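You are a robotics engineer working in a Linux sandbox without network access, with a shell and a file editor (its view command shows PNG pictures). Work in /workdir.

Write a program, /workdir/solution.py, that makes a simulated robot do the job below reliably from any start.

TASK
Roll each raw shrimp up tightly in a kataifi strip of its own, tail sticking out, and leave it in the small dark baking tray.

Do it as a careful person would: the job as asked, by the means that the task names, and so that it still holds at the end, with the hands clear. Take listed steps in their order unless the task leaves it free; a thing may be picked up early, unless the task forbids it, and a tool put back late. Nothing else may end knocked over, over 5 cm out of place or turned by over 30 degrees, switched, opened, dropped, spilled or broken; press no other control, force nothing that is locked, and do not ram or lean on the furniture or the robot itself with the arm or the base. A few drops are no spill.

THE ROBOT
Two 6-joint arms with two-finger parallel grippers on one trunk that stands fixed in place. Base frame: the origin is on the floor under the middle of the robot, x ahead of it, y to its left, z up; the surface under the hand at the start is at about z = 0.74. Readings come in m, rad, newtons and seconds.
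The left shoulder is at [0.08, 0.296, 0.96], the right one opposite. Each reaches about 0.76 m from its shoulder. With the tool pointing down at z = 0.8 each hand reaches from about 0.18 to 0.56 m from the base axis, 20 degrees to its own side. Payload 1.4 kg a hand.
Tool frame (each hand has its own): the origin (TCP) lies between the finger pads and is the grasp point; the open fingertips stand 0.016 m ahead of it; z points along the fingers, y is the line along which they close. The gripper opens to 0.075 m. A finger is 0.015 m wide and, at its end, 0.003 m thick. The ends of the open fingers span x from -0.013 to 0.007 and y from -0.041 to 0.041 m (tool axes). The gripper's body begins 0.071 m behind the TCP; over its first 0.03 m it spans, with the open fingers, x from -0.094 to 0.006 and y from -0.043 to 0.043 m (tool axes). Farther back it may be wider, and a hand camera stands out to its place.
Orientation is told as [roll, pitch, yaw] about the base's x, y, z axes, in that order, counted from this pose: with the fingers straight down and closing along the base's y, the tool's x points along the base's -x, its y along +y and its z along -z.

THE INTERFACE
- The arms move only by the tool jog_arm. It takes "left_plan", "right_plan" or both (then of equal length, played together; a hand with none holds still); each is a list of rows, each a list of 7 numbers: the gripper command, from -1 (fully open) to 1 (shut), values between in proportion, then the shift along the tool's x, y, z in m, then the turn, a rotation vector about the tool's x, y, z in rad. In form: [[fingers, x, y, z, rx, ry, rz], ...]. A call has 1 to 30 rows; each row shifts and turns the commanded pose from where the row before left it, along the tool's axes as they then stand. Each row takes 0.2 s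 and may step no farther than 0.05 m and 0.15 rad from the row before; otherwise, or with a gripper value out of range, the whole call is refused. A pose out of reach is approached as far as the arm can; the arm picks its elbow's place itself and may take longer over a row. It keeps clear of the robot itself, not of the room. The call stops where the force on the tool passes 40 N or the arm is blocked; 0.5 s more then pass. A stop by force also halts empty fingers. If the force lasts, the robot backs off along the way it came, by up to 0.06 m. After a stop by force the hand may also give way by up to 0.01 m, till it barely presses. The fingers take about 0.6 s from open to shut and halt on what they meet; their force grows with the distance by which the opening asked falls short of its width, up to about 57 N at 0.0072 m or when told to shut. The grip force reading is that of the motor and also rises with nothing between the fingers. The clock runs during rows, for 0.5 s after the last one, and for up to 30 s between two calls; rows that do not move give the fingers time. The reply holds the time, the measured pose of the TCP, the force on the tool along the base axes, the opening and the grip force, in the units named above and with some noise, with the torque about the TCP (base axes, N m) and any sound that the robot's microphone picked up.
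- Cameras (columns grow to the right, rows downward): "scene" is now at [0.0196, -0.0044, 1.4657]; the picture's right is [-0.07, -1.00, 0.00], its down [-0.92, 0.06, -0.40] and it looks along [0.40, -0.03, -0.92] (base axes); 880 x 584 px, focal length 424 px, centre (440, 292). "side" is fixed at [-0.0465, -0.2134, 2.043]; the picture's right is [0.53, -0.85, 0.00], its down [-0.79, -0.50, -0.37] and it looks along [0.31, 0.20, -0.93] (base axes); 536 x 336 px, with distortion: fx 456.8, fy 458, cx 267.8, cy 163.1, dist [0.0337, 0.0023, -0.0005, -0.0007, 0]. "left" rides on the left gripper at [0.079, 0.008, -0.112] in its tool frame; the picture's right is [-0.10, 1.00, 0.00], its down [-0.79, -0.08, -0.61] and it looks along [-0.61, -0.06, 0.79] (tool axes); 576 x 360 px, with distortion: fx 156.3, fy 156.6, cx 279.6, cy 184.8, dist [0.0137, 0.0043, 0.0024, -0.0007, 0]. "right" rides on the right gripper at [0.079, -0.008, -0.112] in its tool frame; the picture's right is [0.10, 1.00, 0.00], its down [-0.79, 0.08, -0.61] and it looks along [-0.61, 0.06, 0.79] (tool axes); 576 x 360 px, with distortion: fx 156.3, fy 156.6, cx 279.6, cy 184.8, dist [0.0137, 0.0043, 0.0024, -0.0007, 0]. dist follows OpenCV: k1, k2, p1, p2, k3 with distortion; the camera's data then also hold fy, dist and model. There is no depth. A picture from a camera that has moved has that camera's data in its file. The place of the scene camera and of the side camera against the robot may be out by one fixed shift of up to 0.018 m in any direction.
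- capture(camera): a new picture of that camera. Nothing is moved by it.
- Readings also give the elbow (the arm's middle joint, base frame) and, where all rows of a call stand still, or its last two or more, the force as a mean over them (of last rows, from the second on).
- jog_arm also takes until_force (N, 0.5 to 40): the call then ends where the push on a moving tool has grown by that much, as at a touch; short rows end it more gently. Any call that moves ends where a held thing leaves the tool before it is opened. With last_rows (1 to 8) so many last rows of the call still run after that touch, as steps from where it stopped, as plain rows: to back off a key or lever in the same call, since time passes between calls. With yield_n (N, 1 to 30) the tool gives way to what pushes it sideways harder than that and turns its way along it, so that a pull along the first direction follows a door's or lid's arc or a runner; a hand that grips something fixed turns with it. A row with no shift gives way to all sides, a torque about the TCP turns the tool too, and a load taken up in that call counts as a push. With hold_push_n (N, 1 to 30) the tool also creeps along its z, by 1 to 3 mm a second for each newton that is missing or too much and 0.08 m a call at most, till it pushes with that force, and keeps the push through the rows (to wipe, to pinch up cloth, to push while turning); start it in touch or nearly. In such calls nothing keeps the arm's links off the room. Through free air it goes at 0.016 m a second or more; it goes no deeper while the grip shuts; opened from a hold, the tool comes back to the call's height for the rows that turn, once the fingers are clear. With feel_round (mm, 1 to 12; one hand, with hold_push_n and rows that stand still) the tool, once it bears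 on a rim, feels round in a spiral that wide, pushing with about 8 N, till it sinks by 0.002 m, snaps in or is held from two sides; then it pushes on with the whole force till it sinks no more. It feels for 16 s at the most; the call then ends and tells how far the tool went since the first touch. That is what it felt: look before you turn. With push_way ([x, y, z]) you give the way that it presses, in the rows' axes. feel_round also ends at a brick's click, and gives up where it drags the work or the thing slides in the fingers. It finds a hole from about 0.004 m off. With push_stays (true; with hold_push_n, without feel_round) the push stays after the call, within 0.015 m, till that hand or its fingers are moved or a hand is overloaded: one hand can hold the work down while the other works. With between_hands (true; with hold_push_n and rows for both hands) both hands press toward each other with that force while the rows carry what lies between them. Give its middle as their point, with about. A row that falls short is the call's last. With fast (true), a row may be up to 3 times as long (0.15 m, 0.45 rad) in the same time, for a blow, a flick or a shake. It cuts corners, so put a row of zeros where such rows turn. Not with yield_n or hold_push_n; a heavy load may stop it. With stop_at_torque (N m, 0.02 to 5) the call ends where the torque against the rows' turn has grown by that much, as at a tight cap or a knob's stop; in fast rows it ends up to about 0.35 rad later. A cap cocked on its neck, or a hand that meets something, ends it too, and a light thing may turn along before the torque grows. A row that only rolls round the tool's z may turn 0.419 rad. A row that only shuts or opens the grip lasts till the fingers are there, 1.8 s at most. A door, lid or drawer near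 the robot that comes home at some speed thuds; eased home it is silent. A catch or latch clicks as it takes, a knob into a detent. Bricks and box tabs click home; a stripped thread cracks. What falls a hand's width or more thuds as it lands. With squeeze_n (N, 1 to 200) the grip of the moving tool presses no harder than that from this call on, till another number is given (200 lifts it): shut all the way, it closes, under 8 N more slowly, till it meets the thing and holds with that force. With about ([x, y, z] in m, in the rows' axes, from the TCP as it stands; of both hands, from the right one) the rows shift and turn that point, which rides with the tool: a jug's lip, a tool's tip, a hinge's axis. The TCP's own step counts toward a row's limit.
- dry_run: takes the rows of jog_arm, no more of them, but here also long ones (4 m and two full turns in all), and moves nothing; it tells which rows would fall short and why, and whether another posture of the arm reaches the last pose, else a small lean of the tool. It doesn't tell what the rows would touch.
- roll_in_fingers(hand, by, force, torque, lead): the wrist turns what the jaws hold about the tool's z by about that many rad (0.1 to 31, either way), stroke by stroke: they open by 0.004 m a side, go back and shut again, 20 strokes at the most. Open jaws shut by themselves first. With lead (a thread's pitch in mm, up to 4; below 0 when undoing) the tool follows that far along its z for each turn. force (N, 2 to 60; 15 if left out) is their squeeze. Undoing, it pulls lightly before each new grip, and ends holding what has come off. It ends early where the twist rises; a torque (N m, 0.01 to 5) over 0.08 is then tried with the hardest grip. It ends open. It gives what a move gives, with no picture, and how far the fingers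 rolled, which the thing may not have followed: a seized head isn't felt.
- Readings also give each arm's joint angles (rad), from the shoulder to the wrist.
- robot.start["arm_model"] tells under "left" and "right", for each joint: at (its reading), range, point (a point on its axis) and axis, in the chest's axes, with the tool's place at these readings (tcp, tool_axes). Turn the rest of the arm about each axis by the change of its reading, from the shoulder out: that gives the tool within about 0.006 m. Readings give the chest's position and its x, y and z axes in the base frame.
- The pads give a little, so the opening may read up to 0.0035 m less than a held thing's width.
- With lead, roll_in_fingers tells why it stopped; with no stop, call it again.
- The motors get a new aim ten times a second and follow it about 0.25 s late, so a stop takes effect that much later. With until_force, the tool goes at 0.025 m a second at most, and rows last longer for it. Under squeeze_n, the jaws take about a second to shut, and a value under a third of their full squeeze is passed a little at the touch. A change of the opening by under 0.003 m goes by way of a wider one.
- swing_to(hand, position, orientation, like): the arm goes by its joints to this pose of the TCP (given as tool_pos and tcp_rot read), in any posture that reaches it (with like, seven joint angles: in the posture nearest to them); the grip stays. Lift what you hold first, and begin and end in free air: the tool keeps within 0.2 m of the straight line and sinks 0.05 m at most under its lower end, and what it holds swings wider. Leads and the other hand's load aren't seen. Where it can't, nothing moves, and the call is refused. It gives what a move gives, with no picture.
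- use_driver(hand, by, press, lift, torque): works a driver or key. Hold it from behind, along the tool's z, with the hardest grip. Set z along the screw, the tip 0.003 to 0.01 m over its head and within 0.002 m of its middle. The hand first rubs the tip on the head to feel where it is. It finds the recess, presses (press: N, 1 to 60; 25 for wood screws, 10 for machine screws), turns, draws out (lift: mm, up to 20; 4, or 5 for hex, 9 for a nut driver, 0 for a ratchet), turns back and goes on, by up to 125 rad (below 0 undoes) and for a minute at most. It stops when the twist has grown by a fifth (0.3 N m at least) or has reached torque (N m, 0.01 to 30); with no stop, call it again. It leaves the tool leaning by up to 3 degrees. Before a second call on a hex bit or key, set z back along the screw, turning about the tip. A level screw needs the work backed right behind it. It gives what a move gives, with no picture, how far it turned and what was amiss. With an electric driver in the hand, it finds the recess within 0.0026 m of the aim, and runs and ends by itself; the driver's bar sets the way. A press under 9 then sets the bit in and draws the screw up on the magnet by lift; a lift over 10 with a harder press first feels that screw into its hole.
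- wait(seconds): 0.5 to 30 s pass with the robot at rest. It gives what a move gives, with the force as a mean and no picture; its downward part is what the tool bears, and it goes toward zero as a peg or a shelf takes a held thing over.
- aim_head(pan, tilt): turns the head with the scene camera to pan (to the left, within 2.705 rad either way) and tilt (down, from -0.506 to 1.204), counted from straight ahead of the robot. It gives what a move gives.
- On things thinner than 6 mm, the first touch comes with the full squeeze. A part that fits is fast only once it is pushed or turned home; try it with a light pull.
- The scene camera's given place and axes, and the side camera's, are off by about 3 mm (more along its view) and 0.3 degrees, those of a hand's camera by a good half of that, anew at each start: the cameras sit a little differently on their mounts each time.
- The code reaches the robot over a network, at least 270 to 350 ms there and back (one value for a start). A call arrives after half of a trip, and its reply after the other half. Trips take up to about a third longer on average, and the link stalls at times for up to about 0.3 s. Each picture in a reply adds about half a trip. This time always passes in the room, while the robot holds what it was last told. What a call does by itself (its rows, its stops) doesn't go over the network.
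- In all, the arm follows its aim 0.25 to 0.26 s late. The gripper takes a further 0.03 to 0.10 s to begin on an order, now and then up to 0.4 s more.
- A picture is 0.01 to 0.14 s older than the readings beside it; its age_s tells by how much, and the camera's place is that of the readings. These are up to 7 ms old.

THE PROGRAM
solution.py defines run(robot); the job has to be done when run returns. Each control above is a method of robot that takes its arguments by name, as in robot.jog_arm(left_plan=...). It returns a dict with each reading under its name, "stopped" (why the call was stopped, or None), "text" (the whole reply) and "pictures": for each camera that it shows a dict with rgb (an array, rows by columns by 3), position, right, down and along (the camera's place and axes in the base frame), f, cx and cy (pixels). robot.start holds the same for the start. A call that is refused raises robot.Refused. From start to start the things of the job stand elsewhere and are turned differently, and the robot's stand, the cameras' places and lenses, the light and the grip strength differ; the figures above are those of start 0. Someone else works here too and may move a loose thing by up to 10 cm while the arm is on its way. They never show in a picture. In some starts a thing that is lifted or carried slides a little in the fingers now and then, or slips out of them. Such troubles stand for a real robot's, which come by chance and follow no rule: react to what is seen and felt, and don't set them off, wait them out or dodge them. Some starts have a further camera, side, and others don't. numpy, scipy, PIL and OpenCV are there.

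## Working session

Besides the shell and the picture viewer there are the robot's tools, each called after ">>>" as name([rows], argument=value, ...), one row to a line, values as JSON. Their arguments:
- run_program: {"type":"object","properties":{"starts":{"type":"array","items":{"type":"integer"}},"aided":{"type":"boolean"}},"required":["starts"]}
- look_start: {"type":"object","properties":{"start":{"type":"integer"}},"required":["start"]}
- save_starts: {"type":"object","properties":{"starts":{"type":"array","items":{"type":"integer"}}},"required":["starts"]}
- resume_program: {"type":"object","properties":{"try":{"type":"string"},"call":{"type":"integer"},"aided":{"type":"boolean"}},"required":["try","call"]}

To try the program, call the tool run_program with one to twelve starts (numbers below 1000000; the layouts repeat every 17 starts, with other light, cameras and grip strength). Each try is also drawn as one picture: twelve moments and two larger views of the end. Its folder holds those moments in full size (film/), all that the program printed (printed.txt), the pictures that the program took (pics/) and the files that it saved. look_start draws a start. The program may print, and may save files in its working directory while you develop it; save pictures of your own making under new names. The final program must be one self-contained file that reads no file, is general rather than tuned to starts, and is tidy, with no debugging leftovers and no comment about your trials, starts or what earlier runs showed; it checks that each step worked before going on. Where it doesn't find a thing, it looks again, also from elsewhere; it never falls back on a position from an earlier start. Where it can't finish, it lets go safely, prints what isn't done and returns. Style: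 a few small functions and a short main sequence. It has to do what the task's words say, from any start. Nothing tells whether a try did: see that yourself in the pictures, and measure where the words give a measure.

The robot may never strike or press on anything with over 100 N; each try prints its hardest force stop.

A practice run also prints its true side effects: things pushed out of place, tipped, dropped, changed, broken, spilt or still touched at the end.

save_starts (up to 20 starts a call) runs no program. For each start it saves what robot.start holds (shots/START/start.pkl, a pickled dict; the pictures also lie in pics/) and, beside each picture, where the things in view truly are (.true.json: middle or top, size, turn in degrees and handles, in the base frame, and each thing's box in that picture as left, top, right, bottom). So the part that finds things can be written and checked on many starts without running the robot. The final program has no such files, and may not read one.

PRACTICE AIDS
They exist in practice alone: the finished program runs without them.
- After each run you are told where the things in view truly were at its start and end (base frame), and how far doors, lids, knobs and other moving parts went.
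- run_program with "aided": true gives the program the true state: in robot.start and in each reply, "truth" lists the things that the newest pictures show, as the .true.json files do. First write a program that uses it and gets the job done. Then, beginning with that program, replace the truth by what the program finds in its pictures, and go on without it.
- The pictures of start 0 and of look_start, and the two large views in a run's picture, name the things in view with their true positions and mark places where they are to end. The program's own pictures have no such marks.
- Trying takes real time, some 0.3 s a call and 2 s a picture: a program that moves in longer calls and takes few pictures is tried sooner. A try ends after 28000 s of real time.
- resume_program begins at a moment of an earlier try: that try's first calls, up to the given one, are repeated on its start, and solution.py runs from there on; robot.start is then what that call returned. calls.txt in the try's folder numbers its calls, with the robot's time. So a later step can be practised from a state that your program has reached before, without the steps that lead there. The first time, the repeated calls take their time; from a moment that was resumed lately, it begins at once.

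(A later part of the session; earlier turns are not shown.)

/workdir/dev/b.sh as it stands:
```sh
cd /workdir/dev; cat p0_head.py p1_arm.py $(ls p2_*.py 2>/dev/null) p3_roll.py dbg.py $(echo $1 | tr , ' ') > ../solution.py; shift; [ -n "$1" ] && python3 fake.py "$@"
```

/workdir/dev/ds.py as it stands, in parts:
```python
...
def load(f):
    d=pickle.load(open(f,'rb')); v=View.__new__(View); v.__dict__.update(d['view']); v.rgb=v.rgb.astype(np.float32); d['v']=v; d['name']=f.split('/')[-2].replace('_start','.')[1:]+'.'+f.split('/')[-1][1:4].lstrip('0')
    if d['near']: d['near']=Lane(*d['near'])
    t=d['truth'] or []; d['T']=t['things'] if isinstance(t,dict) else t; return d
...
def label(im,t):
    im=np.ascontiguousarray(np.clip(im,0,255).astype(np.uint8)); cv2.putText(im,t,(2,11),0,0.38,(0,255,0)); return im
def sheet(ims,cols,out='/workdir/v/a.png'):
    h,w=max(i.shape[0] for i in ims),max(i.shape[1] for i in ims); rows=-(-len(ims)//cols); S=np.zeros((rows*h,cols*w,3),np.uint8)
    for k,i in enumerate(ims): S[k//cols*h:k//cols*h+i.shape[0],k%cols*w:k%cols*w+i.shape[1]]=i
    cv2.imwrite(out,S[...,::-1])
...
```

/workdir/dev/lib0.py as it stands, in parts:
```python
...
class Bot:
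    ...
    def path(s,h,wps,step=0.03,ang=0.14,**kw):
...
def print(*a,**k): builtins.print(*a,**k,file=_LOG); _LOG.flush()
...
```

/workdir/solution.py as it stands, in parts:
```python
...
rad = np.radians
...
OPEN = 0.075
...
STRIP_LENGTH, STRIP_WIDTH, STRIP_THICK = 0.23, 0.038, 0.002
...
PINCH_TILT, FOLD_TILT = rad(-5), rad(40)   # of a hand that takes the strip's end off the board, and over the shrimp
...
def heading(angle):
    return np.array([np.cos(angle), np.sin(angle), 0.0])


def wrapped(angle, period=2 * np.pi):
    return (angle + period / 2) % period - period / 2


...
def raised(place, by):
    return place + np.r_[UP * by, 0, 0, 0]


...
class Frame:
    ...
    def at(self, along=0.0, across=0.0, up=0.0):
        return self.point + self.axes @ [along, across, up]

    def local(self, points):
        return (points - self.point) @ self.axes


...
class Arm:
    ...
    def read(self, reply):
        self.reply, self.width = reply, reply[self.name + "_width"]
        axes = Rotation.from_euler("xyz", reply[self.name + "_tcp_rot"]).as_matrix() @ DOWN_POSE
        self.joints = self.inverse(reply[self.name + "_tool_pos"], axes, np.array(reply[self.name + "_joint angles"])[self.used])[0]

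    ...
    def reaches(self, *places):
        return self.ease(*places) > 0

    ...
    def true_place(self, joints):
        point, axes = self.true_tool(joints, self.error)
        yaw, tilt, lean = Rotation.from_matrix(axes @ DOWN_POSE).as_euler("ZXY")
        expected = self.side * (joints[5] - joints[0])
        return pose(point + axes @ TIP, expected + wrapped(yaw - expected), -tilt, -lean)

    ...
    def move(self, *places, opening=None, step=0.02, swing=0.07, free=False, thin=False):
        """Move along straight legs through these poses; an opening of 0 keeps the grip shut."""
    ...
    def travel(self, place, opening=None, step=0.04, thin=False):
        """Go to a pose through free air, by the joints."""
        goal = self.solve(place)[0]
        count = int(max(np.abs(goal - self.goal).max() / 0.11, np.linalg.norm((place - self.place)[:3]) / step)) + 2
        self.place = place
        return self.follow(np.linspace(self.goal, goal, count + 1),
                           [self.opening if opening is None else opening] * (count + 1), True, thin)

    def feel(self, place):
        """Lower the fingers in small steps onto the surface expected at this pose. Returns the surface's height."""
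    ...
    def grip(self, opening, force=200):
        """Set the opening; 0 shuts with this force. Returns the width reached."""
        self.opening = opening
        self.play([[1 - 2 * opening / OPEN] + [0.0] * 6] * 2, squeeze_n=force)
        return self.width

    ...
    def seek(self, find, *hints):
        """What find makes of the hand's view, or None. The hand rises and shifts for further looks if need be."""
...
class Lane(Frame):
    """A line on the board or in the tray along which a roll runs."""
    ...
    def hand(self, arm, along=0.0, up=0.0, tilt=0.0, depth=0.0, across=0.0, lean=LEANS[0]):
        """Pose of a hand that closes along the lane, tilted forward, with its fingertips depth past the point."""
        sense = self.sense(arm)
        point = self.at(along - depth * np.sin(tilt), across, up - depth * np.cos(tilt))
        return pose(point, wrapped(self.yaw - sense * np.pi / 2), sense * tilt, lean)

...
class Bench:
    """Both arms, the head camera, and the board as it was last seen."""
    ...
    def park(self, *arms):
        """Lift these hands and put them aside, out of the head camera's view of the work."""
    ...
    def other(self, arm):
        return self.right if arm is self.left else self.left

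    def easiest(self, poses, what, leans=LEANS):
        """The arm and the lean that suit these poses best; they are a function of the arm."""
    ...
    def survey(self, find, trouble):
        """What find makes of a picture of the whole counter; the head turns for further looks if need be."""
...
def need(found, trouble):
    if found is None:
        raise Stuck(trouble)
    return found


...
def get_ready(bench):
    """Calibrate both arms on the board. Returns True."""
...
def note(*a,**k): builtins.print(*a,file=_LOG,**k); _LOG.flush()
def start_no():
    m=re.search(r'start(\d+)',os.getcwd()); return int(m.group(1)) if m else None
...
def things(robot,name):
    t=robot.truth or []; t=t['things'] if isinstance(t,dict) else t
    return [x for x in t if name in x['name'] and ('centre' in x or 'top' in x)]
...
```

View /workdir/v/a.png

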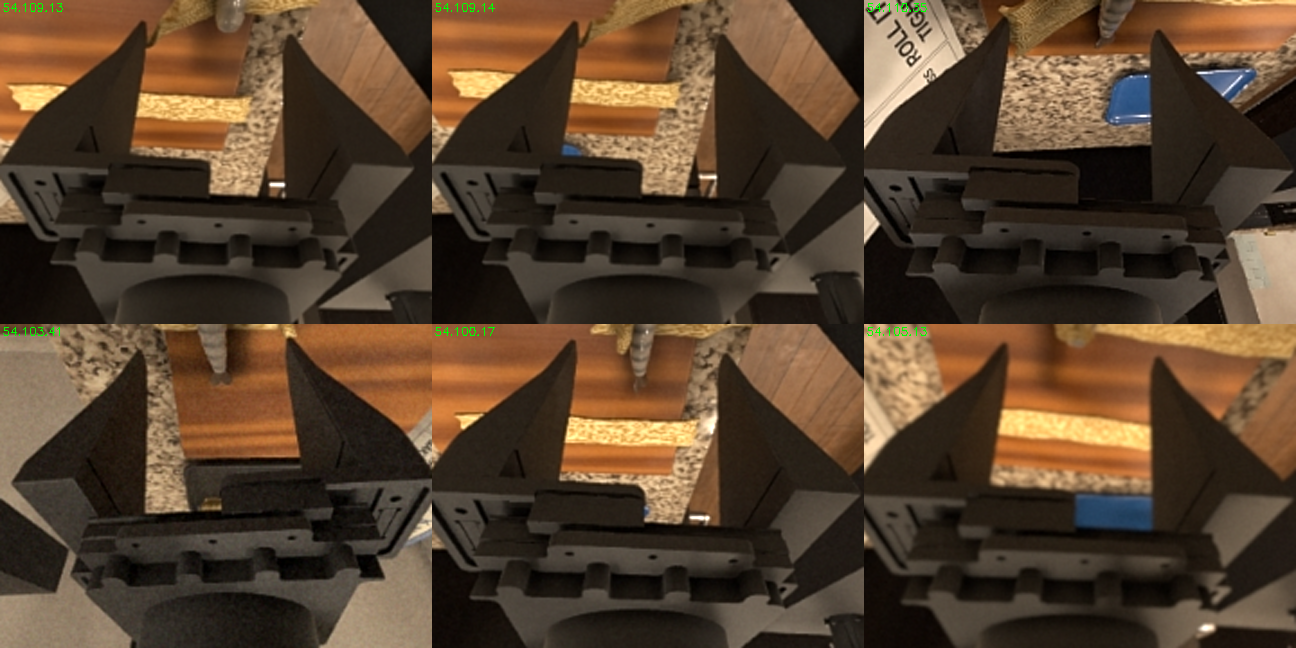

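```bash
cd /workdir/dev; cat > /tmp/p1.py <<'EOF'
import sys; sys.path.insert(0,'/workdir/dev')
from ds import *
ims=[]
for r,s,n in (('054',109,13),('054',110,35),('053',67,10),('054',103,41),('054',100,17),('054',105,13)):
    fs=[f for f in sorted(glob.glob('/workdir/runs/%s_start%d/d*.pkl'%(r,s))) if '/d%03d'%n in f]
    d=load(fs[0]); im=d['v'].rgb[105:195,215:335]*1.3
    ims.append(label(cv2.resize(im,None,fx=3.6,fy=3.6,interpolation=cv2.INTER_CUBIC),d['name']))
sheet(ims,3)
EOF
python3 /tmp/p1.py; cd ..; tail -n +1 runs/054_start110/calls.log | awk '$1>405 && $1<445' | cut -c1-130 | sed 's/q \[[^]]*\]//'
```

```text
406.1 l n6 [418.1 -11.6 773.8] [-88.   0.  10.]  F [0. 0. 1.] w20.7 [-3.  4.  4.] 
407.5 l n2 [417.7 -11.4 773.2] [-88.   0.  10.]  F [ 0. -0.  2.] w28.6 [-3.  3.  2.] 
409.9 l n8 [417.3 -10.6 822.5] [-88.   0.  10.]  F [ 4. -5. -0.] w75.0 [ -2.   3. -48.] 
414.7 l n13 [311.1 302.  979.7] [-0. -0. -0.]  F [ 3. -1.  0.] w75.0 
418.5 r n15 [476.   -4.9 812.6] [92. -5. 20.]  F [-4. -2.  1.] w75.0 [-61.  -3. -38.] 
421.2 r n4 [476.2  -4.4 812.4] [92. -5. 20.]  F [-3. -3.  0.] w75.0 [-61.  -4. -37.] 
424.0 r n4 [487.5  -4.2 783.7] [92. -5. 20.]  F [-7. -4. -1.] w22.2 [-72.  -4.  -9.] 
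425.4 r n3 [485.6  -5.4 774.3] [92. -5. 20.]  F [-4. -2. -1.] w22.2 [-70.  -3.   1.] 
426.9 r n3 [486.1  -5.1 773.4] [92. -5. 20.]  F [-0.  1.  1.] w22.2 [-71.  -3.   2.] 
428.3 r n3 [485.   -4.9 771.3] [92. -5. 20.]  F [1. 0. 1.] w22.2 [-70.  -3.   4.] 
429.7 r n3 [485.5  -4.8 770. ] [92. -5. 20.]  F [-4. -2.  2.] w22.2 [-70.  -3.   5.] 
431.1 r n3 [485.9  -5.  768.2] [92. -5. 20.]  F [-1.  1.  2.] w22.2 [-71.  -3.   7.] 
432.6 r n3 [486.   -5.4 767.5] [92. -5. 20.]  F [-4. -2.  3.] w22.2 [-71.  -3.   7.] 
434.0 r n3 [485.6  -5.  767.2] [92. -5. 20.]  F [ 4.  2. 10.] w22.2 [-70.  -3.   8.] 
436.6 r n9 [478.9  -2.4 768.8] [92. -4. 21.]  F [7. 2. 3.] w1.1 [-64.  -6.   6.] 
438.3 r n4 [473.1  -5.4 795.7] [92. -6. 20.]  F [ 6.  3. -1.] w19.8 [-59.  -4. -22.] 
439.9 r n4 [473.   -8.  811.8] [92. -6. 20.]  F [-3. -1. -2.] w75.0 [-32.  -6. -35.] 
444.9 r n15 [ 310.3 -414.6  980.6] [-0. -0. -0.]  F [ 4. -2.  1.] w75.0 
```

View /workdir/v/a.png

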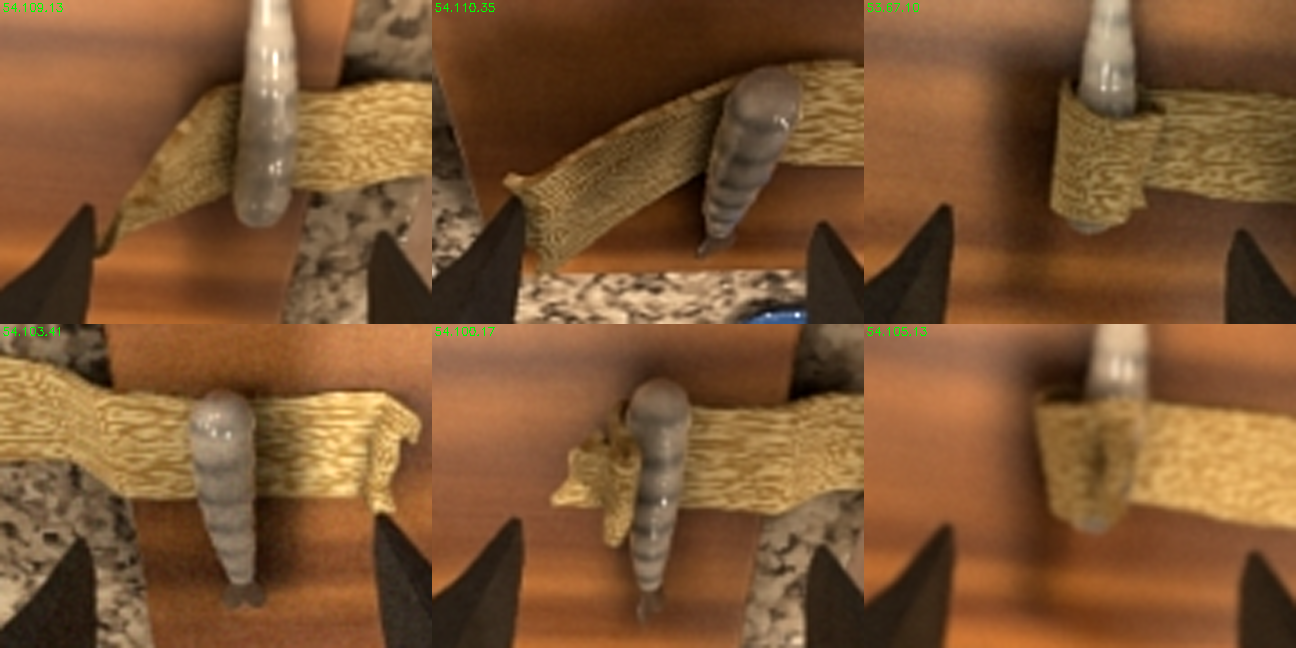

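```bash
cd /workdir; cat > dev/pin.py <<'EOF'
import re,sys,glob,numpy as np
R=[]
for p in sys.argv[1:]:
  for run in sorted(glob.glob('/workdir/runs/%s_start*'%p)):
    C=[]
    for l in open(run+'/calls.log'):
        g=re.findall(r'\[([^]]*)\]',l); C.append((l.split()[1],int(l.split()[2][1:]),*[np.array(x.split(),float) for x in g[:4]],float(re.search(r' w(-?[\d.]+)',l)[1])))
    for i,c in enumerate(C):
        if i>3 and c[1]>=8 and c[6]<7 and 21<C[i-1][6]<23 and C[i-1][1]<=3:
            j=i-1
            while C[j-1][1]<=3: j-=1
            b=C[i-1]; idle=C[j][5][2]
            R.append((c[6],'%s.%s %s W%.1f t%d l%d dz%+.1f dF%+d>%+d Fx%+d z%.1f last%s'%(p[1:],run.split('start')[-1],c[0],c[6],abs(b[3][1]),b[3][2],c[2][2]-b[2][2],b[5][2]-idle,c[5][2]-idle,c[5][0]-b[5][0],b[2][2]-762-0.97-7.5*np.sin(np.radians(b[3][2])),np.diff([x[2][2] for x in C[i-4:i]]).round(1).tolist())))
R.sort(); print(len(R)); print('\n'.join(s for w,s in R if w<1.85 or w>2.95)); print('...'); print('\n'.join([s for w,s in R if 1.85<w<2.95][::4]))
EOF
python3 dev/pin.py 052 053 054
```

```text
76
53.5 r W0.5 t5 l25 dz+2.4 dF+10>+1 Fx-8 z1.1 last[-0.7, -0.1, -0.3]
54.107 r W0.7 t5 l25 dz+2.8 dF+9>+2 Fx+11 z0.5 last[-0.3, -0.4, -0.5]
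52.68 r W1.0 t5 l5 dz+2.2 dF+9>+5 Fx+3 z-0.1 last[-1.6, -1.0, -0.5]
54.110 r W1.1 t5 l20 dz+1.6 dF+11>+4 Fx+3 z1.7 last[-1.8, -0.7, -0.3]
52.76 r W1.4 t5 l5 dz+2.0 dF+10>+3 Fx+3 z-0.1 last[-1.4, -0.5, -0.3]
52.80 l W1.5 t5 l5 dz+2.4 dF+9>+3 Fx+3 z0.6 last[-1.2, -0.5, -0.2]
52.83 l W1.5 t5 l5 dz+1.7 dF+9>+3 Fx-2 z-0.4 last[-0.9, -0.7, -0.3]
54.100 l W1.5 t5 l5 dz+1.5 dF+9>+5 Fx+2 z-0.9 last[-1.0, -0.7, -0.4]
52.77 l W1.6 t5 l20 dz+2.3 dF+8>+2 Fx+3 z-0.4 last[-1.2, -0.4, -0.3]
53.67 l W1.6 t5 l5 dz+2.3 dF+12>+4 Fx+0 z-1.4 last[-0.4, -0.6, -0.4]
54.103 l W1.6 t5 l10 dz+2.2 dF+10>+4 Fx+2 z-1.6 last[-1.0, -0.5, -0.3]
54.105 r W1.6 t5 l5 dz+2.6 dF+9>+3 Fx+9 z-1.3 last[-0.9, -1.0, -0.5]
52.74 r W1.7 t5 l10 dz+1.9 dF+7>+5 Fx+3 z0.8 last[-1.3, -1.0, -0.5]
52.76 r W1.7 t5 l26 dz+2.2 dF+12>+4 Fx+4 z0.9 last[-0.5, -0.5, -0.3]
54.109 r W1.7 t5 l5 dz+1.7 dF+9>+4 Fx+2 z-0.9 last[-1.5, -0.3, -0.7]
52.80 l W1.8 t5 l5 dz+1.8 dF+11>+3 Fx+4 z-1.2 last[-0.5, -0.5, -0.6]
52.81 l W1.8 t5 l20 dz+1.0 dF+7>+3 Fx+3 z2.2 last[-1.6, -1.6, -0.4]
53.23 r W1.8 t5 l5 dz+2.0 dF+7>+3 Fx+5 z-0.5 last[-2.1, -0.9, -0.4]
53.60 l W1.8 t5 l20 dz+1.7 dF+7>+3 Fx+2 z0.4 last[-2.4, -0.7, -0.3]
54.108 r W1.8 t4 l5 dz+1.4 dF+9>+5 Fx+0 z-0.8 last[-1.9, -0.9, -0.5]
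53.37 r W3.0 t5 l5 dz+2.2 dF+8>+4 Fx+6 z-2.2 last[-1.8, -0.5, -0.4]
54.102 l W3.1 t5 l5 dz+1.1 dF+8>+5 Fx+2 z-1.2 last[-2.4, -0.5, -0.2]
54.103 l W3.1 t5 l10 dz+1.8 dF+8>+5 Fx+5 z-1.3 last[-2.6, -0.4, -0.5]
52.73 r W3.4 t5 l5 dz+1.9 dF+9>+4 Fx+5 z-0.6 last[-2.1, -0.6, -0.5]
54.100 r W4.8 t5 l5 dz+1.5 dF+11>+2 Fx-5 z-1.5 last[-1.5, -0.4, -0.3]
54.105 r W5.3 t5 l5 dz+1.3 dF+8>+6 Fx+4 z3.6 last[-1.3, -1.2, -0.7]
...
52.68 r W1.9 t5 l5 dz+1.9 dF+11>+5 Fx+1 z-0.6 last[-0.6, -0.4, -0.4]
53.47 l W1.9 t5 l20 dz+1.4 dF+8>+3 Fx+3 z2.4 last[-2.1, -0.8, -0.4]
52.69 l W2.0 t5 l10 dz+1.4 dF+9>+6 Fx+3 z-1.5 last[-0.9, -0.5, -0.4]
54.102 r W2.0 t5 l5 dz+2.0 dF+8>+4 Fx+4 z-0.9 last[-0.4, -0.3, -0.3]
54.110 r W2.0 t5 l5 dz+1.8 dF+7>+3 Fx+8 z-0.7 last[-0.5, -0.5, -0.3]
54.103 r W2.1 t5 l15 dz+2.3 dF+10>+2 Fx+3 z-0.6 last[-1.0, -0.4, -0.4]
52.75 r W2.2 t5 l5 dz+2.4 dF+10>+3 Fx+7 z-0.1 last[-0.3, -0.9, -0.5]
53.42 r W2.2 t5 l5 dz+1.8 dF+8>+3 Fx+8 z0.1 last[-1.0, -0.6, -0.5]
53.55 r W2.2 t5 l5 dz+1.9 dF+8>+4 Fx+0 z-0.4 last[-3.0, -0.3, -0.5]
54.101 l W2.3 t5 l5 dz+1.5 dF+8>+3 Fx+0 z-1.1 last[-1.6, -0.9, -0.4]
52.79 r W2.5 t5 l5 dz+1.9 dF+11>+2 Fx+4 z-1.4 last[-0.5, -0.4, -0.6]
53.60 r W2.6 t5 l5 dz+1.4 dF+9>+4 Fx+2 z-0.5 last[-1.9, -0.2, -0.4]
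53.18 r W2.9 t5 l15 dz+2.0 dF+12>+5 Fx+3 z-0.9 last[-0.4, -0.5, -0.3]
```

```bash
cd /workdir/dev; cat > xp.py <<'EOF'
def x_end(arm,lane):
    k=min((np.array(s['own_corners']).reshape(2,2,3)[i] for s in things(arm.robot,'strip') for i in (0,1)),key=lambda k:np.linalg.norm(k.mean(0)-lane.point))
    return lane.local(k)*1000
def x_pinch(arm,lane,lean,v):
    opening=v.get('bite',14)*1e-3+0.008; tilt=rad(v.get('tilt',-5)); bite=opening-0.008
    finger=partial(lane.back_finger,arm,tilt=tilt,lean=lean)
    arm.move(finger(-0.008,0.02,opening=opening),opening=opening,free=True)
    e0=x_end(arm,lane)
    floor=arm.feel(finger(-0.008,0.0,opening=opening))-lane.point[2]+v.get('up',0)*1e-3
    z0=arm.true_place(arm.joints)[2]
    widths=np.linspace(opening,v.get('pinch',1.2)*1e-3,int((opening-0.0012)/0.0033)+1)
    path=[finger(bite-w,floor+0.0075*np.sin(lean),opening=w) for w in widths]
    arm.move(*path,opening=widths)
    e=x_end(arm,lane)-e0
    note('P',v['id'],arm.name[0],'l%.0f W%.1f dz%.1f'%(np.degrees(lean),1000*arm.width,1000*(arm.true_place(arm.joints)[2]-z0)),'e%.0f,%.0f/%.0f,%.0f'%(e[0,0],e[0,2],e[1,0],e[1,2]),end=' ')
    return path,widths
def x_one(bench,lane,v,drag):
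    leans=rad(v.get('leans',[5,10,15,20,25,30]))
    arm,lean=bench.easiest(lambda a:[lane.hand(a,0,0,rad(-8)),lane.hand(a,0.01,0.05,rad(-8))],'end',leans)
    bench.park(bench.other(arm))
    for attempt in range(3):
        arm.travel(lane.hand(arm,0.01,0.05,PINCH_TILT,lean=lean),OPEN)
        lane=need(arm.seek(find_end,lane),'no end')
        path,widths=x_pinch(arm,lane,lean,v if attempt==0 else dict(v,id=v['id']+'r'))
        good=arm.width>0.00175
        if good:
            arm.move(lane.hand(arm,0.012,0.02,lean=lean),step=0.008,thin=True)
            goal=lane.hand(arm,0.012-drag,0.015,lean=lean)
            if drag and arm.reaches(goal): arm.move(goal,step=0.01,thin=True)
            else: drag=0
            note('>%.1f'%(1000*arm.width),end=' '); arm.grip(0.012)
        else:
            arm.move(*path[-2::-1],opening=widths[-2::-1]); e=x_end(arm,lane); note('back z%.0f,%.0f'%tuple(e[:,2]),end=' ')
        arm.move(raised(arm.place,0.035),opening=0.04,free=True)
        z=x_end(arm,Lane(lane.at(-drag*good),lane.yaw))[:,2]; note('z%.0f,%.0f'%tuple(z),'HANGS' if z.max()>24 else '')
        if z.max()>24: return None
        if good: return drag
def main(robot):
    bench=Bench(robot); get_ready(bench); n=start_no()
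    for k,strip in enumerate(bench.survey(find_strips,'')):
        yaw=wrapped(strip.yaw,np.pi)
        near,far=(Lane(strip.point-way*STRIP_LENGTH/2*heading(yaw),yaw+(way<0)*np.pi) for way in (1,-1))
        try:
            drag=x_one(bench,far,VARS[(n+2*k)%len(VARS)],0.05)
            if drag is None: return
            if drag and x_one(bench,Lane(near.at(drag),near.yaw),VARS[(n+2*k+1)%len(VARS)],0) is None: return
        except Stuck as e: note('STUCK',e)
EOF
cat > v4.py <<'EOF'
VARS=[dict(id='t%d'%-t,tilt=t) for t in (-2,-5,-8,-11)]
EOF
cat > xps.py <<'EOF'
import re,sys,glob,collections
D=collections.defaultdict(list)
for p in sys.argv[1:]:
  for run in sorted(glob.glob('/workdir/runs/%s_start*'%p)):
    for l in open(run+'/log.txt'):
        if l.startswith('P '): t=l.split(); D[t[1]].append((float(t[4][1:]),run.split('start')[-1]+' '+' '.join(t[2:])))
        elif re.match('STUCK|Trace',l): print(run[-3:],l.strip())
for k in sorted(D):
    print('==',k,len(D[k]),' '.join('%.1f'%w for w,s in sorted(D[k])))
    for w,s in sorted(D[k]):
        if w<1.8 or w>2.9 or 'HANG' in s or not re.search(r'>(1\.[7-9]|2)',s): print('   ',s)
EOF
sh b.sh xp.py,v4.py; python3 -c "import ast;ast.parse(open('/workdir/solution.py').read())"; python3 -c "print([s for s in range(112,150) if s%17 in (0,3,4,5,8,9,10,13,14,16)])"
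```

```text
[112, 115, 116, 118, 119, 122, 123, 124, 127, 128, 129, 132, 133, 135, 136, 139, 140, 141, 144, 145, 146, 149]
```

>>> run_program(starts=[112,115,116,118,119,122,123,127,128,129,132,133], aided=true)

```text
start 112: the program ran to its end; ended at 175 s after 105 calls; force stops 0; side effects: none; picture: runs/055_start112/film.png
truly, at the start (base frame, m): small dark baking tray top [0.39, -0.335, 0.744], turned -90.0 degrees; buttered kataifi strip middle [0.318, 0.009, 0.763], its own corners [[0.201, 0.02, 0.761], [0.204, -0.02, 0.761], [0.434, -0.001, 0.763], [0.432, 0.035, 0.763]], 100% lying open; buttered kataifi strip middle [0.326, -0.121, 0.763], its own corners [[0.21, -0.11, 0.761], [0.214, -0.147, 0.761], [0.441, -0.132, 0.763], [0.441, -0.093, 0.763]], 100% lying open; straightened raw shrimp middle [0.255, 0.18, 0.75], turned -62.0 degrees; straightened raw shrimp middle [0.569, 0.24, 0.75], turned -107.0 degrees; blue shrimp dish middle [0.39, 0.22, 0.746], turned -90.0 degrees; pastry board middle [0.353, -0.054, 0.751], turned -86.0 degrees; small dark baking tray middle [0.39, -0.335, 0.747], turned -90.0 degrees; recipe leaflet middle [0.617, -0.04, 0.873], turned -91.0 degrees
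truly, at the end (base frame, m): small dark baking tray top [0.39, -0.335, 0.744], turned -90.0 degrees; buttered kataifi strip middle [0.318, 0.009, 0.763], its own corners [[0.201, 0.02, 0.761], [0.204, -0.02, 0.761], [0.434, -0.001, 0.763], [0.432, 0.035, 0.763]], 100% lying open; buttered kataifi strip middle [0.328, -0.122, 0.764], its own corners [[0.211, -0.112, 0.761], [0.216, -0.149, 0.761], [0.433, -0.133, 0.769], [0.442, -0.097, 0.763]], 100% lying open; straightened raw shrimp middle [0.255, 0.18, 0.75], turned -62.0 degrees; straightened raw shrimp middle [0.569, 0.24, 0.75], turned -107.0 degrees; pastry board middle [0.353, -0.054, 0.751], turned -86.0 degrees; small dark baking tray middle [0.39, -0.335, 0.747], turned -90.0 degrees; blue shrimp dish middle [0.39, 0.22, 0.746], turned -90.0 degrees; recipe leaflet middle [0.617, -0.04, 0.873], turned -91.0 degrees

start 115: the program ran to its end; ended at 180 s after 112 calls; force stops 0; side effects: kw strip is still touched; picture: runs/055_start115/film.png
truly, at the start (base frame, m): small dark baking tray top [0.39, -0.185, 0.744], turned -90.0 degrees; buttered kataifi strip middle [0.36, 0.178, 0.763], its own corners [[0.245, 0.201, 0.761], [0.244, 0.161, 0.761], [0.475, 0.157, 0.763], [0.476, 0.192, 0.763]], 100% lying open; buttered kataifi strip middle [0.355, 0.048, 0.763], its own corners [[0.24, 0.071, 0.761], [0.241, 0.034, 0.761], [0.468, 0.025, 0.763], [0.472, 0.064, 0.763]], 100% lying open; straightened raw shrimp middle [0.335, 0.368, 0.756], turned -42.0 degrees; straightened raw shrimp middle [0.426, 0.38, 0.755], turned -85.0 degrees; pastry board middle [0.388, 0.112, 0.751], turned -92.0 degrees; blue shrimp dish middle [0.392, 0.376, 0.746], turned -81.0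 degrees; small dark baking tray middle [0.39, -0.185, 0.747], turned -90.0 degrees; recipe leaflet middle [0.65, 0.107, 0.873], turned -88.0 degrees
truly, at the end (base frame, m): small dark baking tray top [0.39, -0.185, 0.744], turned -90.0 degrees; buttered kataifi strip middle [0.36, 0.178, 0.763], its own corners [[0.245, 0.201, 0.761], [0.244, 0.161, 0.761], [0.475, 0.156, 0.763], [0.476, 0.192, 0.763]], 100% lying open; buttered kataifi strip middle [0.399, 0.049, 0.779], its own corners [[0.303, 0.064, 0.825], [0.31, 0.04, 0.802], [0.494, 0.026, 0.772], [0.504, 0.053, 0.764]], 92% lying open; straightened raw shrimp middle [0.335, 0.368, 0.756], turned -42.0 degrees; straightened raw shrimp middle [0.426, 0.38, 0.755], turned -85.0 degrees; pastry board middle [0.389, 0.112, 0.751], turned -92.0 degrees; small dark baking tray middle [0.39, -0.185, 0.747], turned -90.0 degrees; blue shrimp dish middle [0.392, 0.376, 0.746], turned -81.0 degrees; recipe leaflet middle [0.65, 0.107, 0.873], turned -88.0 degrees; sealed dough carton middle [0.65, -0.278, 0.765], turned -94.0 degrees

start 116: the program ran to its end; ended at 258 s after 153 calls; force stops 0; side effects: kw strip is still touched; picture: runs/055_start116/film.png
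truly, at the start (base frame, m): small dark baking tray top [0.39, -0.335, 0.744], turned -90.0 degrees; buttered kataifi strip middle [0.327, 0.032, 0.763], its own corners [[0.211, 0.043, 0.761], [0.213, 0.003, 0.761], [0.443, 0.023, 0.763], [0.441, 0.059, 0.763]], 100% lying open; buttered kataifi strip middle [0.336, -0.097, 0.763], its own corners [[0.219, -0.087, 0.761], [0.224, -0.124, 0.761], [0.451, -0.108, 0.763], [0.45, -0.069, 0.763]], 100% lying open; straightened raw shrimp middle [0.348, 0.24, 0.756], turned -36.0 degrees; straightened raw shrimp middle [0.47, 0.279, 0.755], turned 113.0 degrees; pastry board middle [0.362, -0.03, 0.751], turned -86.0 degrees; blue shrimp dish middle [0.416, 0.266, 0.746], turned -117.0 degrees; small dark baking tray middle [0.39, -0.335, 0.747], turned -90.0 degrees; recipe leaflet middle [0.653, 0.016, 0.873], turned -88.0 degrees
truly, at the end (base frame, m): small dark baking tray top [0.39, -0.335, 0.744], turned -90.0 degrees; buttered kataifi strip middle [0.347, 0.036, 0.776], its own corners [[0.265, 0.049, 0.832], [0.253, 0.012, 0.821], [0.453, 0.026, 0.774], [0.45, 0.058, 0.766]], 93% lying open; buttered kataifi strip middle [0.377, -0.1, 0.764], its own corners [[0.272, -0.087, 0.777], [0.276, -0.122, 0.776], [0.49, -0.115, 0.764], [0.47, -0.089, 0.763]], 100% lying open; straightened raw shrimp middle [0.348, 0.24, 0.756], turned -36.0 degrees; straightened raw shrimp middle [0.47, 0.279, 0.755], turned 113.0 degrees; pastry board middle [0.363, -0.03, 0.751], turned -86.0 degrees; small dark baking tray middle [0.39, -0.335, 0.747], turned -90.0 degrees; blue shrimp dish middle [0.416, 0.266, 0.746], turned -117.0 degrees; recipe leaflet middle [0.653, 0.016, 0.873], turned -88.0 degrees; sealed dough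 carton middle [0.65, -0.428, 0.765], turned -94.0 degrees

start 118: the program ran to its end; ended at 168 s after 101 calls; force stops 0; side effects: kw strip is still touched; picture: runs/055_start118/film.png
truly, at the start (base frame, m): small dark baking tray top [0.34, -0.285, 0.744], turned -90.0 degrees; buttered kataifi strip middle [0.296, 0.056, 0.763], its own corners [[0.181, 0.077, 0.761], [0.18, 0.037, 0.761], [0.411, 0.038, 0.763], [0.412, 0.073, 0.763]], 100% lying open; buttered kataifi strip middle [0.294, -0.073, 0.763], its own corners [[0.179, -0.053, 0.761], [0.18, -0.09, 0.761], [0.408, -0.094, 0.763], [0.41, -0.055, 0.763]], 100% lying open; straightened raw shrimp middle [0.239, 0.249, 0.755], turned 101.0 degrees; straightened raw shrimp middle [0.442, 0.348, 0.75], turned -69.0 degrees; pastry board middle [0.326, -0.009, 0.751], turned -91.0 degrees; blue shrimp dish middle [0.245, 0.277, 0.746], turned -83.0 degrees; recipe leaflet middle [0.6, 0.058, 0.873], turned -89.0 degrees; small dark baking tray middle [0.34, -0.285, 0.747], turned -90.0 degrees
truly, at the end (base frame, m): small dark baking tray top [0.34, -0.285, 0.744], turned -90.0 degrees; buttered kataifi strip middle [0.334, 0.058, 0.772], its own corners [[0.22, 0.078, 0.763], [0.22, 0.037, 0.763], [0.446, 0.046, 0.8], [0.435, 0.069, 0.804]], 100% lying open; buttered kataifi strip middle [0.333, -0.073, 0.764], its own corners [[0.216, -0.054, 0.763], [0.219, -0.091, 0.763], [0.444, -0.093, 0.771], [0.448, -0.054, 0.77]], 100% lying open; straightened raw shrimp middle [0.239, 0.249, 0.755], turned 101.0 degrees; straightened raw shrimp middle [0.442, 0.348, 0.75], turned -69.0 degrees; recipe leaflet middle [0.6, 0.058, 0.873], turned -89.0 degrees;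 pastry board middle [0.326, -0.009, 0.751], turned -91.0 degrees; small dark baking tray middle [0.34, -0.285, 0.747], turned -90.0 degrees; blue shrimp dish middle [0.245, 0.277, 0.746], turned -83.0 degrees; sealed dough carton middle [0.6, -0.378, 0.765], turned -94.0 degrees

start 119: the program ran to its end; ended at 159 s after 97 calls; force stops 0; side effects: kw strip is still touched; picture: runs/055_start119/film.png
truly, at the start (base frame, m): small dark baking tray top [0.34, -0.235, 0.744], turned -90.0 degrees; buttered kataifi strip middle [0.333, 0.093, 0.763], its own corners [[0.218, 0.114, 0.761], [0.218, 0.074, 0.761], [0.449, 0.074, 0.763], [0.449, 0.11, 0.763]], 100% lying open; buttered kataifi strip middle [0.331, -0.037, 0.763], its own corners [[0.216, -0.017, 0.761], [0.217, -0.054, 0.761], [0.445, -0.058, 0.763], [0.448, -0.019, 0.763]], 100% lying open; straightened raw shrimp middle [0.297, 0.328, 0.755], turned -34.0 degrees; straightened raw shrimp middle [0.473, 0.328, 0.75], turned -76.0 degrees; blue shrimp dish middle [0.289, 0.304, 0.746], turned -83.0 degrees; pastry board middle [0.363, 0.027, 0.751], turned -91.0 degrees; small dark baking tray middle [0.34, -0.235, 0.747], turned -90.0 degrees; recipe leaflet middle [0.612, 0.05, 0.873], turned -89.0 degrees
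truly, at the end (base frame, m): small dark baking tray top [0.34, -0.235, 0.744], turned -90.0 degrees; buttered kataifi strip middle [0.334, 0.093, 0.763], its own corners [[0.219, 0.114, 0.761], [0.218, 0.074, 0.761], [0.449, 0.074, 0.763], [0.449, 0.11, 0.763]], 100% lying open; buttered kataifi strip middle [0.371, -0.036, 0.778], its own corners [[0.274, -0.016, 0.805], [0.278, -0.045, 0.822], [0.471, -0.059, 0.773], [0.472, -0.023, 0.772]], 92% lying open; straightened raw shrimp middle [0.297, 0.328, 0.755], turned -34.0 degrees; straightened raw shrimp middle [0.473, 0.328, 0.75], turned -76.0 degrees; pastry board middle [0.363, 0.027, 0.751], turned -91.0 degrees; small dark baking tray middle [0.34, -0.235, 0.747], turned -90.0 degrees; blue shrimp dish middle [0.289, 0.304, 0.746], turned -83.0 degrees; recipe leaflet middle [0.612, 0.05, 0.873], turned -89.0 degrees; sealed dough carton middle [0.6, -0.328, 0.765], turned -94.0 degrees

start 122: the program ran to its end; ended at 157 s after 99 calls; force stops 0; side effects: none; picture: runs/055_start122/film.png
truly, at the start (base frame, m): small dark baking tray top [0.39, -0.235, 0.744], turned -90.0 degrees; buttered kataifi strip middle [0.331, 0.101, 0.763], its own corners [[0.218, 0.131, 0.761], [0.214, 0.091, 0.761], [0.445, 0.074, 0.763], [0.448, 0.109, 0.763]], 100% lying open; buttered kataifi strip middle [0.319, -0.028, 0.763], its own corners [[0.206, 0.001, 0.761], [0.204, -0.036, 0.761], [0.431, -0.057, 0.763], [0.437, -0.018, 0.763]], 100% lying open; straightened raw shrimp middle [0.261, 0.316, 0.755], turned 139.0 degrees; straightened raw shrimp middle [0.376, 0.314, 0.755], turned 96.0 degrees; blue shrimp dish middle [0.304, 0.334, 0.746], turned -88.0 degrees;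 pastry board middle [0.356, 0.033, 0.751], turned -95.0 degrees; small dark baking tray middle [0.39, -0.235, 0.747], turned -90.0 degrees; recipe leaflet middle [0.666, 0.046, 0.873], turned -91.0 degrees
truly, at the end (base frame, m): buttered kataifi strip middle [0.331, 0.101, 0.763], its own corners [[0.218, 0.131, 0.761], [0.214, 0.091, 0.761], [0.445, 0.074, 0.763], [0.448, 0.109, 0.763]], 100% lying open; buttered kataifi strip middle [0.319, -0.028, 0.763], its own corners [[0.205, 0.001, 0.761], [0.204, -0.036, 0.761], [0.428, -0.057, 0.768], [0.431, -0.019, 0.772]], 100% lying open; straightened raw shrimp middle [0.261, 0.316, 0.755], turned 139.0 degrees; straightened raw shrimp middle [0.376, 0.314, 0.755], turned 96.0 degrees; pastry board middle [0.356, 0.033, 0.751], turned -95.0 degrees; small dark baking tray middle [0.39, -0.235, 0.747], turned -90.0 degrees; recipe leaflet middle [0.666, 0.046, 0.873], turned -91.0 degrees; blue shrimp dish middle [0.304, 0.334, 0.746], turned -88.0 degrees; sealed dough carton middle [0.65, -0.328, 0.765], turned -94.0 degrees

start 123: the program ran to its end; ended at 160 s after 97 calls; force stops 0; side effects: none; picture: runs/055_start123/film.png
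truly, at the start (base frame, m): small dark baking tray top [0.39, -0.285, 0.744], turned -90.0 degrees; buttered kataifi strip middle [0.345, 0.072, 0.763], its own corners [[0.231, 0.097, 0.761], [0.229, 0.057, 0.761], [0.459, 0.049, 0.763], [0.461, 0.085, 0.763]], 100% lying open; buttered kataifi strip middle [0.338, -0.058, 0.763], its own corners [[0.224, -0.033, 0.761], [0.224, -0.071, 0.761], [0.451, -0.082, 0.763], [0.455, -0.043, 0.763]], 100% lying open; straightened raw shrimp middle [0.513, 0.231, 0.75], turned 90.0 degrees; straightened raw shrimp middle [0.391, 0.283, 0.755], turned -66.0 degrees; pastry board middle [0.372, 0.005, 0.751], turned -93.0 degrees; small dark baking tray middle [0.39, -0.285, 0.747], turned -90.0 degrees; blue shrimp dish middle [0.383, 0.312, 0.746], turned -96.0 degrees; recipe leaflet middle [0.655, 0.033, 0.873], turned -91.0 degrees
truly, at the end (base frame, m): small dark baking tray top [0.39, -0.285, 0.744], turned -90.0 degrees; buttered kataifi strip middle [0.345, 0.072, 0.763], its own corners [[0.231, 0.097, 0.761], [0.229, 0.057, 0.761], [0.459, 0.049, 0.763], [0.461, 0.085, 0.763]], 100% lying open; buttered kataifi strip middle [0.338, -0.058, 0.763], its own corners [[0.223, -0.033, 0.761], [0.223, -0.07, 0.761], [0.449, -0.082, 0.768], [0.455, -0.046, 0.763]], 100% lying open; straightened raw shrimp middle [0.513, 0.231, 0.75], turned 90.0 degrees; straightened raw shrimp middle [0.391, 0.283, 0.755], turned -66.0 degrees; pastry board middle [0.373, 0.005, 0.751], turned -93.0 degrees; recipe leaflet middle [0.655, 0.033, 0.873], turned -91.0 degrees; small dark baking tray middle [0.39, -0.285, 0.747], turned -90.0 degrees; blue shrimp dish middle [0.383, 0.312, 0.746], turned -96.0 degrees; sealed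 dough carton middle [0.65, -0.378, 0.765], turned -94.0 degrees

start 127: the program ran to its end; ended at 158 s after 96 calls; force stops 0; side effects: none; picture: runs/055_start127/film.png
truly, at the start (base frame, m): small dark baking tray top [0.39, -0.335, 0.744], turned -90.0 degrees; buttered kataifi strip middle [0.368, -0.009, 0.763], its own corners [[0.252, 0.006, 0.761], [0.253, -0.034, 0.761], [0.484, -0.023, 0.763], [0.483, 0.013, 0.763]], 100% lying open; buttered kataifi strip middle [0.372, -0.139, 0.763], its own corners [[0.256, -0.125, 0.761], [0.259, -0.162, 0.761], [0.487, -0.154, 0.763], [0.487, -0.115, 0.763]], 100% lying open; straightened raw shrimp middle [0.335, 0.216, 0.755], turned 37.0 degrees; straightened raw shrimp middle [0.461, 0.174, 0.75], turned -122.0 degrees; pastry board middle [0.401, -0.073, 0.751], turned -88.0 degrees; blue shrimp dish middle [0.314, 0.199, 0.746], turned -84.0 degrees; small dark baking tray middle [0.39, -0.335, 0.747], turned -90.0 degrees; recipe leaflet middle [0.656, -0.032, 0.873], turned -88.0 degrees
truly, at the end (base frame, m): small dark baking tray top [0.39, -0.335, 0.744], turned -90.0 degrees; buttered kataifi strip middle [0.368, -0.01, 0.763], its own corners [[0.252, 0.006, 0.761], [0.253, -0.034, 0.761], [0.484, -0.023, 0.763], [0.483, 0.013, 0.763]], 100% lying open; buttered kataifi strip middle [0.372, -0.139, 0.763], its own corners [[0.256, -0.125, 0.761], [0.259, -0.162, 0.761], [0.485, -0.154, 0.763], [0.486, -0.115, 0.763]], 100% lying open; straightened raw shrimp middle [0.335, 0.216, 0.755], turned 37.0 degrees; straightened raw shrimp middle [0.461, 0.174, 0.75], turned -122.0 degrees; pastry board middle [0.401, -0.073, 0.751], turned -88.0 degrees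; recipe leaflet middle [0.656, -0.032, 0.873], turned -88.0 degrees; small dark baking tray middle [0.39, -0.335, 0.747], turned -90.0 degrees; blue shrimp dish middle [0.314, 0.199, 0.746], turned -84.0 degrees; sealed dough carton middle [0.65, -0.428, 0.765], turned -94.0 degrees

start 128: the program ran to its end; ended at 211 s after 131 calls; force stops 0; side effects: none; picture: runs/055_start128/film.png
truly, at the start (base frame, m): small dark baking tray top [0.39, -0.335, 0.744], turned -90.0 degrees; buttered kataifi strip middle [0.373, -0.002, 0.763], its own corners [[0.257, 0.017, 0.761], [0.257, -0.024, 0.761], [0.488, -0.018, 0.763], [0.488, 0.018, 0.763]], 100% lying open; buttered kataifi strip middle [0.374, -0.132, 0.763], its own corners [[0.258, -0.114, 0.761], [0.26, -0.151, 0.761], [0.487, -0.149, 0.763], [0.489, -0.11, 0.763]], 100% lying open; straightened raw shrimp middle [0.265, 0.213, 0.75], turned 89.0 degrees; straightened raw shrimp middle [0.537, 0.231, 0.75], turned 84.0 degrees; blue shrimp dish middle [0.39, 0.22, 0.746], turned -90.0 degrees; pastry board middle [0.404, -0.067, 0.751], turned -90.0 degrees; small dark baking tray middle [0.39, -0.335, 0.747], turned -90.0 degrees; recipe leaflet middle [0.656, -0.063, 0.873], turned -91.0 degrees; sealed dough carton middle [0.65, -0.428, 0.765], turned -94.0 degrees
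truly, at the end (base frame, m): small dark baking tray top [0.39, -0.335, 0.744], turned -90.0 degrees; buttered kataifi strip middle [0.412, 0.003, 0.764], its own corners [[0.31, 0.015, 0.777], [0.298, -0.02, 0.766], [0.519, -0.012, 0.777], [0.524, 0.02, 0.77]], 100% lying open; buttered kataifi strip middle [0.414, -0.127, 0.764], its own corners [[0.299, -0.114, 0.768], [0.313, -0.143, 0.773], [0.517, -0.143, 0.768], [0.529, -0.112, 0.763]], 100% lying open; straightened raw shrimp middle [0.265, 0.213, 0.75], turned 89.0 degrees; straightened raw shrimp middle [0.537, 0.231, 0.75], turned 84.0 degrees; pastry board middle [0.404, -0.067, 0.751], turned -90.0 degrees; blue shrimp dish middle [0.39, 0.22, 0.746], turned -90.0 degrees; small dark baking tray middle [0.39, -0.335, 0.747], turned -90.0 degrees; recipe leaflet middle [0.656, -0.063, 0.873], turned -91.0 degrees; sealed dough carton middle [0.65, -0.428, 0.765], turned -94.0 degrees

start 129: the program ran to its end; ended at 174 s after 100 calls; force stops 0; side effects: kw strip is still touched; picture: runs/055_start129/film.png
truly, at the start (base frame, m): small dark baking tray top [0.39, -0.335, 0.744], turned -90.0 degrees; buttered kataifi strip middle [0.318, 0.009, 0.763], its own corners [[0.201, 0.02, 0.761], [0.204, -0.02, 0.761], [0.434, -0.001, 0.763], [0.432, 0.035, 0.763]], 100% lying open; buttered kataifi strip middle [0.326, -0.121, 0.763], its own corners [[0.21, -0.11, 0.761], [0.214, -0.147, 0.761], [0.441, -0.132, 0.763], [0.441, -0.093, 0.763]], 100% lying open; straightened raw shrimp middle [0.255, 0.18, 0.75], turned -62.0 degrees; straightened raw shrimp middle [0.569, 0.24, 0.75], turned -107.0 degrees; pastry board middle [0.353, -0.054, 0.751], turned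 -86.0 degrees; blue shrimp dish middle [0.39, 0.22, 0.746], turned -90.0 degrees; small dark baking tray middle [0.39, -0.335, 0.747], turned -90.0 degrees; recipe leaflet middle [0.617, -0.04, 0.873], turned -91.0 degrees
truly, at the end (base frame, m): small dark baking tray top [0.39, -0.335, 0.744], turned -90.0 degrees; buttered kataifi strip middle [0.334, 0.012, 0.769], its own corners [[0.217, 0.021, 0.763], [0.22, -0.019, 0.763], [0.443, -0.003, 0.778], [0.448, 0.03, 0.79]], 100% lying open; buttered kataifi strip middle [0.368, -0.12, 0.764], its own corners [[0.255, -0.109, 0.771], [0.258, -0.145, 0.771], [0.478, -0.131, 0.769], [0.48, -0.093, 0.77]], 100% lying open; straightened raw shrimp middle [0.255, 0.18, 0.75], turned -62.0 degrees; straightened raw shrimp middle [0.569, 0.24, 0.75], turned -107.0 degrees; pastry board middle [0.353, -0.054, 0.751], turned -86.0 degrees; recipe leaflet middle [0.617, -0.04, 0.873], turned -91.0 degrees; blue shrimp dish middle [0.39, 0.22, 0.746], turned -90.0 degrees; small dark baking tray middle [0.39, -0.335, 0.747], turned -90.0 degrees; sealed dough carton middle [0.65, -0.428, 0.765], turned -94.0 degrees

start 132: the program ran to its end; ended at 153 s after 92 calls; force stops 0; side effects: none; picture: runs/055_start132/film.png
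truly, at the start (base frame, m): small dark baking tray top [0.39, -0.185, 0.744], turned -90.0 degrees; buttered kataifi strip middle [0.36, 0.178, 0.763], its own corners [[0.245, 0.201, 0.761], [0.244, 0.161, 0.761], [0.475, 0.157, 0.763], [0.476, 0.192, 0.763]], 100% lying open; buttered kataifi strip middle [0.355, 0.048, 0.763], its own corners [[0.24, 0.071, 0.761], [0.241, 0.034, 0.761], [0.468, 0.025, 0.763], [0.472, 0.064, 0.763]], 100% lying open; straightened raw shrimp middle [0.335, 0.368, 0.756], turned -42.0 degrees; straightened raw shrimp middle [0.426, 0.38, 0.755], turned -85.0 degrees; pastry board middle [0.388, 0.112, 0.751], turned -92.0 degrees; blue shrimp dish middle [0.392, 0.376, 0.746], turned -81.0 degrees; small dark baking tray middle [0.39, -0.185, 0.747], turned -90.0 degrees; recipe leaflet middle [0.65, 0.107, 0.873], turned -88.0 degrees
truly, at the end (base frame, m): small dark baking tray top [0.39, -0.185, 0.744], turned -90.0 degrees; buttered kataifi strip middle [0.36, 0.178, 0.763], its own corners [[0.245, 0.201, 0.761], [0.244, 0.161, 0.761], [0.475, 0.156, 0.763], [0.476, 0.192, 0.763]], 100% lying open; buttered kataifi strip middle [0.355, 0.047, 0.764], its own corners [[0.24, 0.07, 0.761], [0.241, 0.033, 0.761], [0.468, 0.028, 0.763], [0.459, 0.061, 0.776]], 100% lying open; straightened raw shrimp middle [0.335, 0.368, 0.756], turned -42.0 degrees; straightened raw shrimp middle [0.426, 0.38, 0.755], turned -85.0 degrees; pastry board middle [0.389, 0.112, 0.751], turned -92.0 degrees; recipe leaflet middle [0.65, 0.107, 0.873], turned -88.0 degrees; small dark baking tray middle [0.39, -0.185, 0.747], turned -90.0 degrees; blue shrimp dish middle [0.392, 0.376, 0.746], turned -81.0 degrees; sealed dough carton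 middle [0.65, -0.278, 0.765], turned -94.0 degrees

start 133: the program ran to its end; ended at 244 s after 147 calls; force stops 0; side effects: none; picture: runs/055_start133/film.png
truly, at the start (base frame, m): small dark baking tray top [0.39, -0.335, 0.744], turned -90.0 degrees; buttered kataifi strip middle [0.327, 0.032, 0.763], its own corners [[0.211, 0.043, 0.761], [0.213, 0.003, 0.761], [0.443, 0.023, 0.763], [0.441, 0.059, 0.763]], 100% lying open; buttered kataifi strip middle [0.336, -0.097, 0.763], its own corners [[0.219, -0.087, 0.761], [0.224, -0.124, 0.761], [0.451, -0.108, 0.763], [0.45, -0.069, 0.763]], 100% lying open; straightened raw shrimp middle [0.348, 0.24, 0.756], turned -36.0 degrees; straightened raw shrimp middle [0.47, 0.279, 0.755], turned 113.0 degrees; blue shrimp dish middle [0.416, 0.266, 0.746], turned -117.0 degrees; pastry board middle [0.362, -0.03, 0.751], turned -86.0 degrees; small dark baking tray middle [0.39, -0.335, 0.747], turned -90.0 degrees; recipe leaflet middle [0.653, 0.016, 0.873], turned -88.0 degrees
truly, at the end (base frame, m): small dark baking tray top [0.39, -0.335, 0.744], turned -90.0 degrees; buttered kataifi strip middle [0.364, 0.037, 0.764], its own corners [[0.255, 0.05, 0.763], [0.255, 0.011, 0.772], [0.466, 0.028, 0.768], [0.463, 0.059, 0.767]], 100% lying open; buttered kataifi strip middle [0.374, -0.097, 0.764], its own corners [[0.262, -0.089, 0.773], [0.269, -0.122, 0.766], [0.484, -0.107, 0.769], [0.487, -0.069, 0.769]], 100% lying open; straightened raw shrimp middle [0.348, 0.24, 0.756], turned -36.0 degrees; straightened raw shrimp middle [0.47, 0.279, 0.755], turned 113.0 degrees; pastry board middle [0.362, -0.03, 0.751], turned -86.0 degrees; small dark baking tray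 middle [0.39, -0.335, 0.747], turned -90.0 degrees; blue shrimp dish middle [0.416, 0.266, 0.746], turned -117.0 degrees; recipe leaflet middle [0.653, 0.016, 0.873], turned -88.0 degrees; sealed dough carton middle [0.65, -0.428, 0.765], turned -94.0 degrees
```

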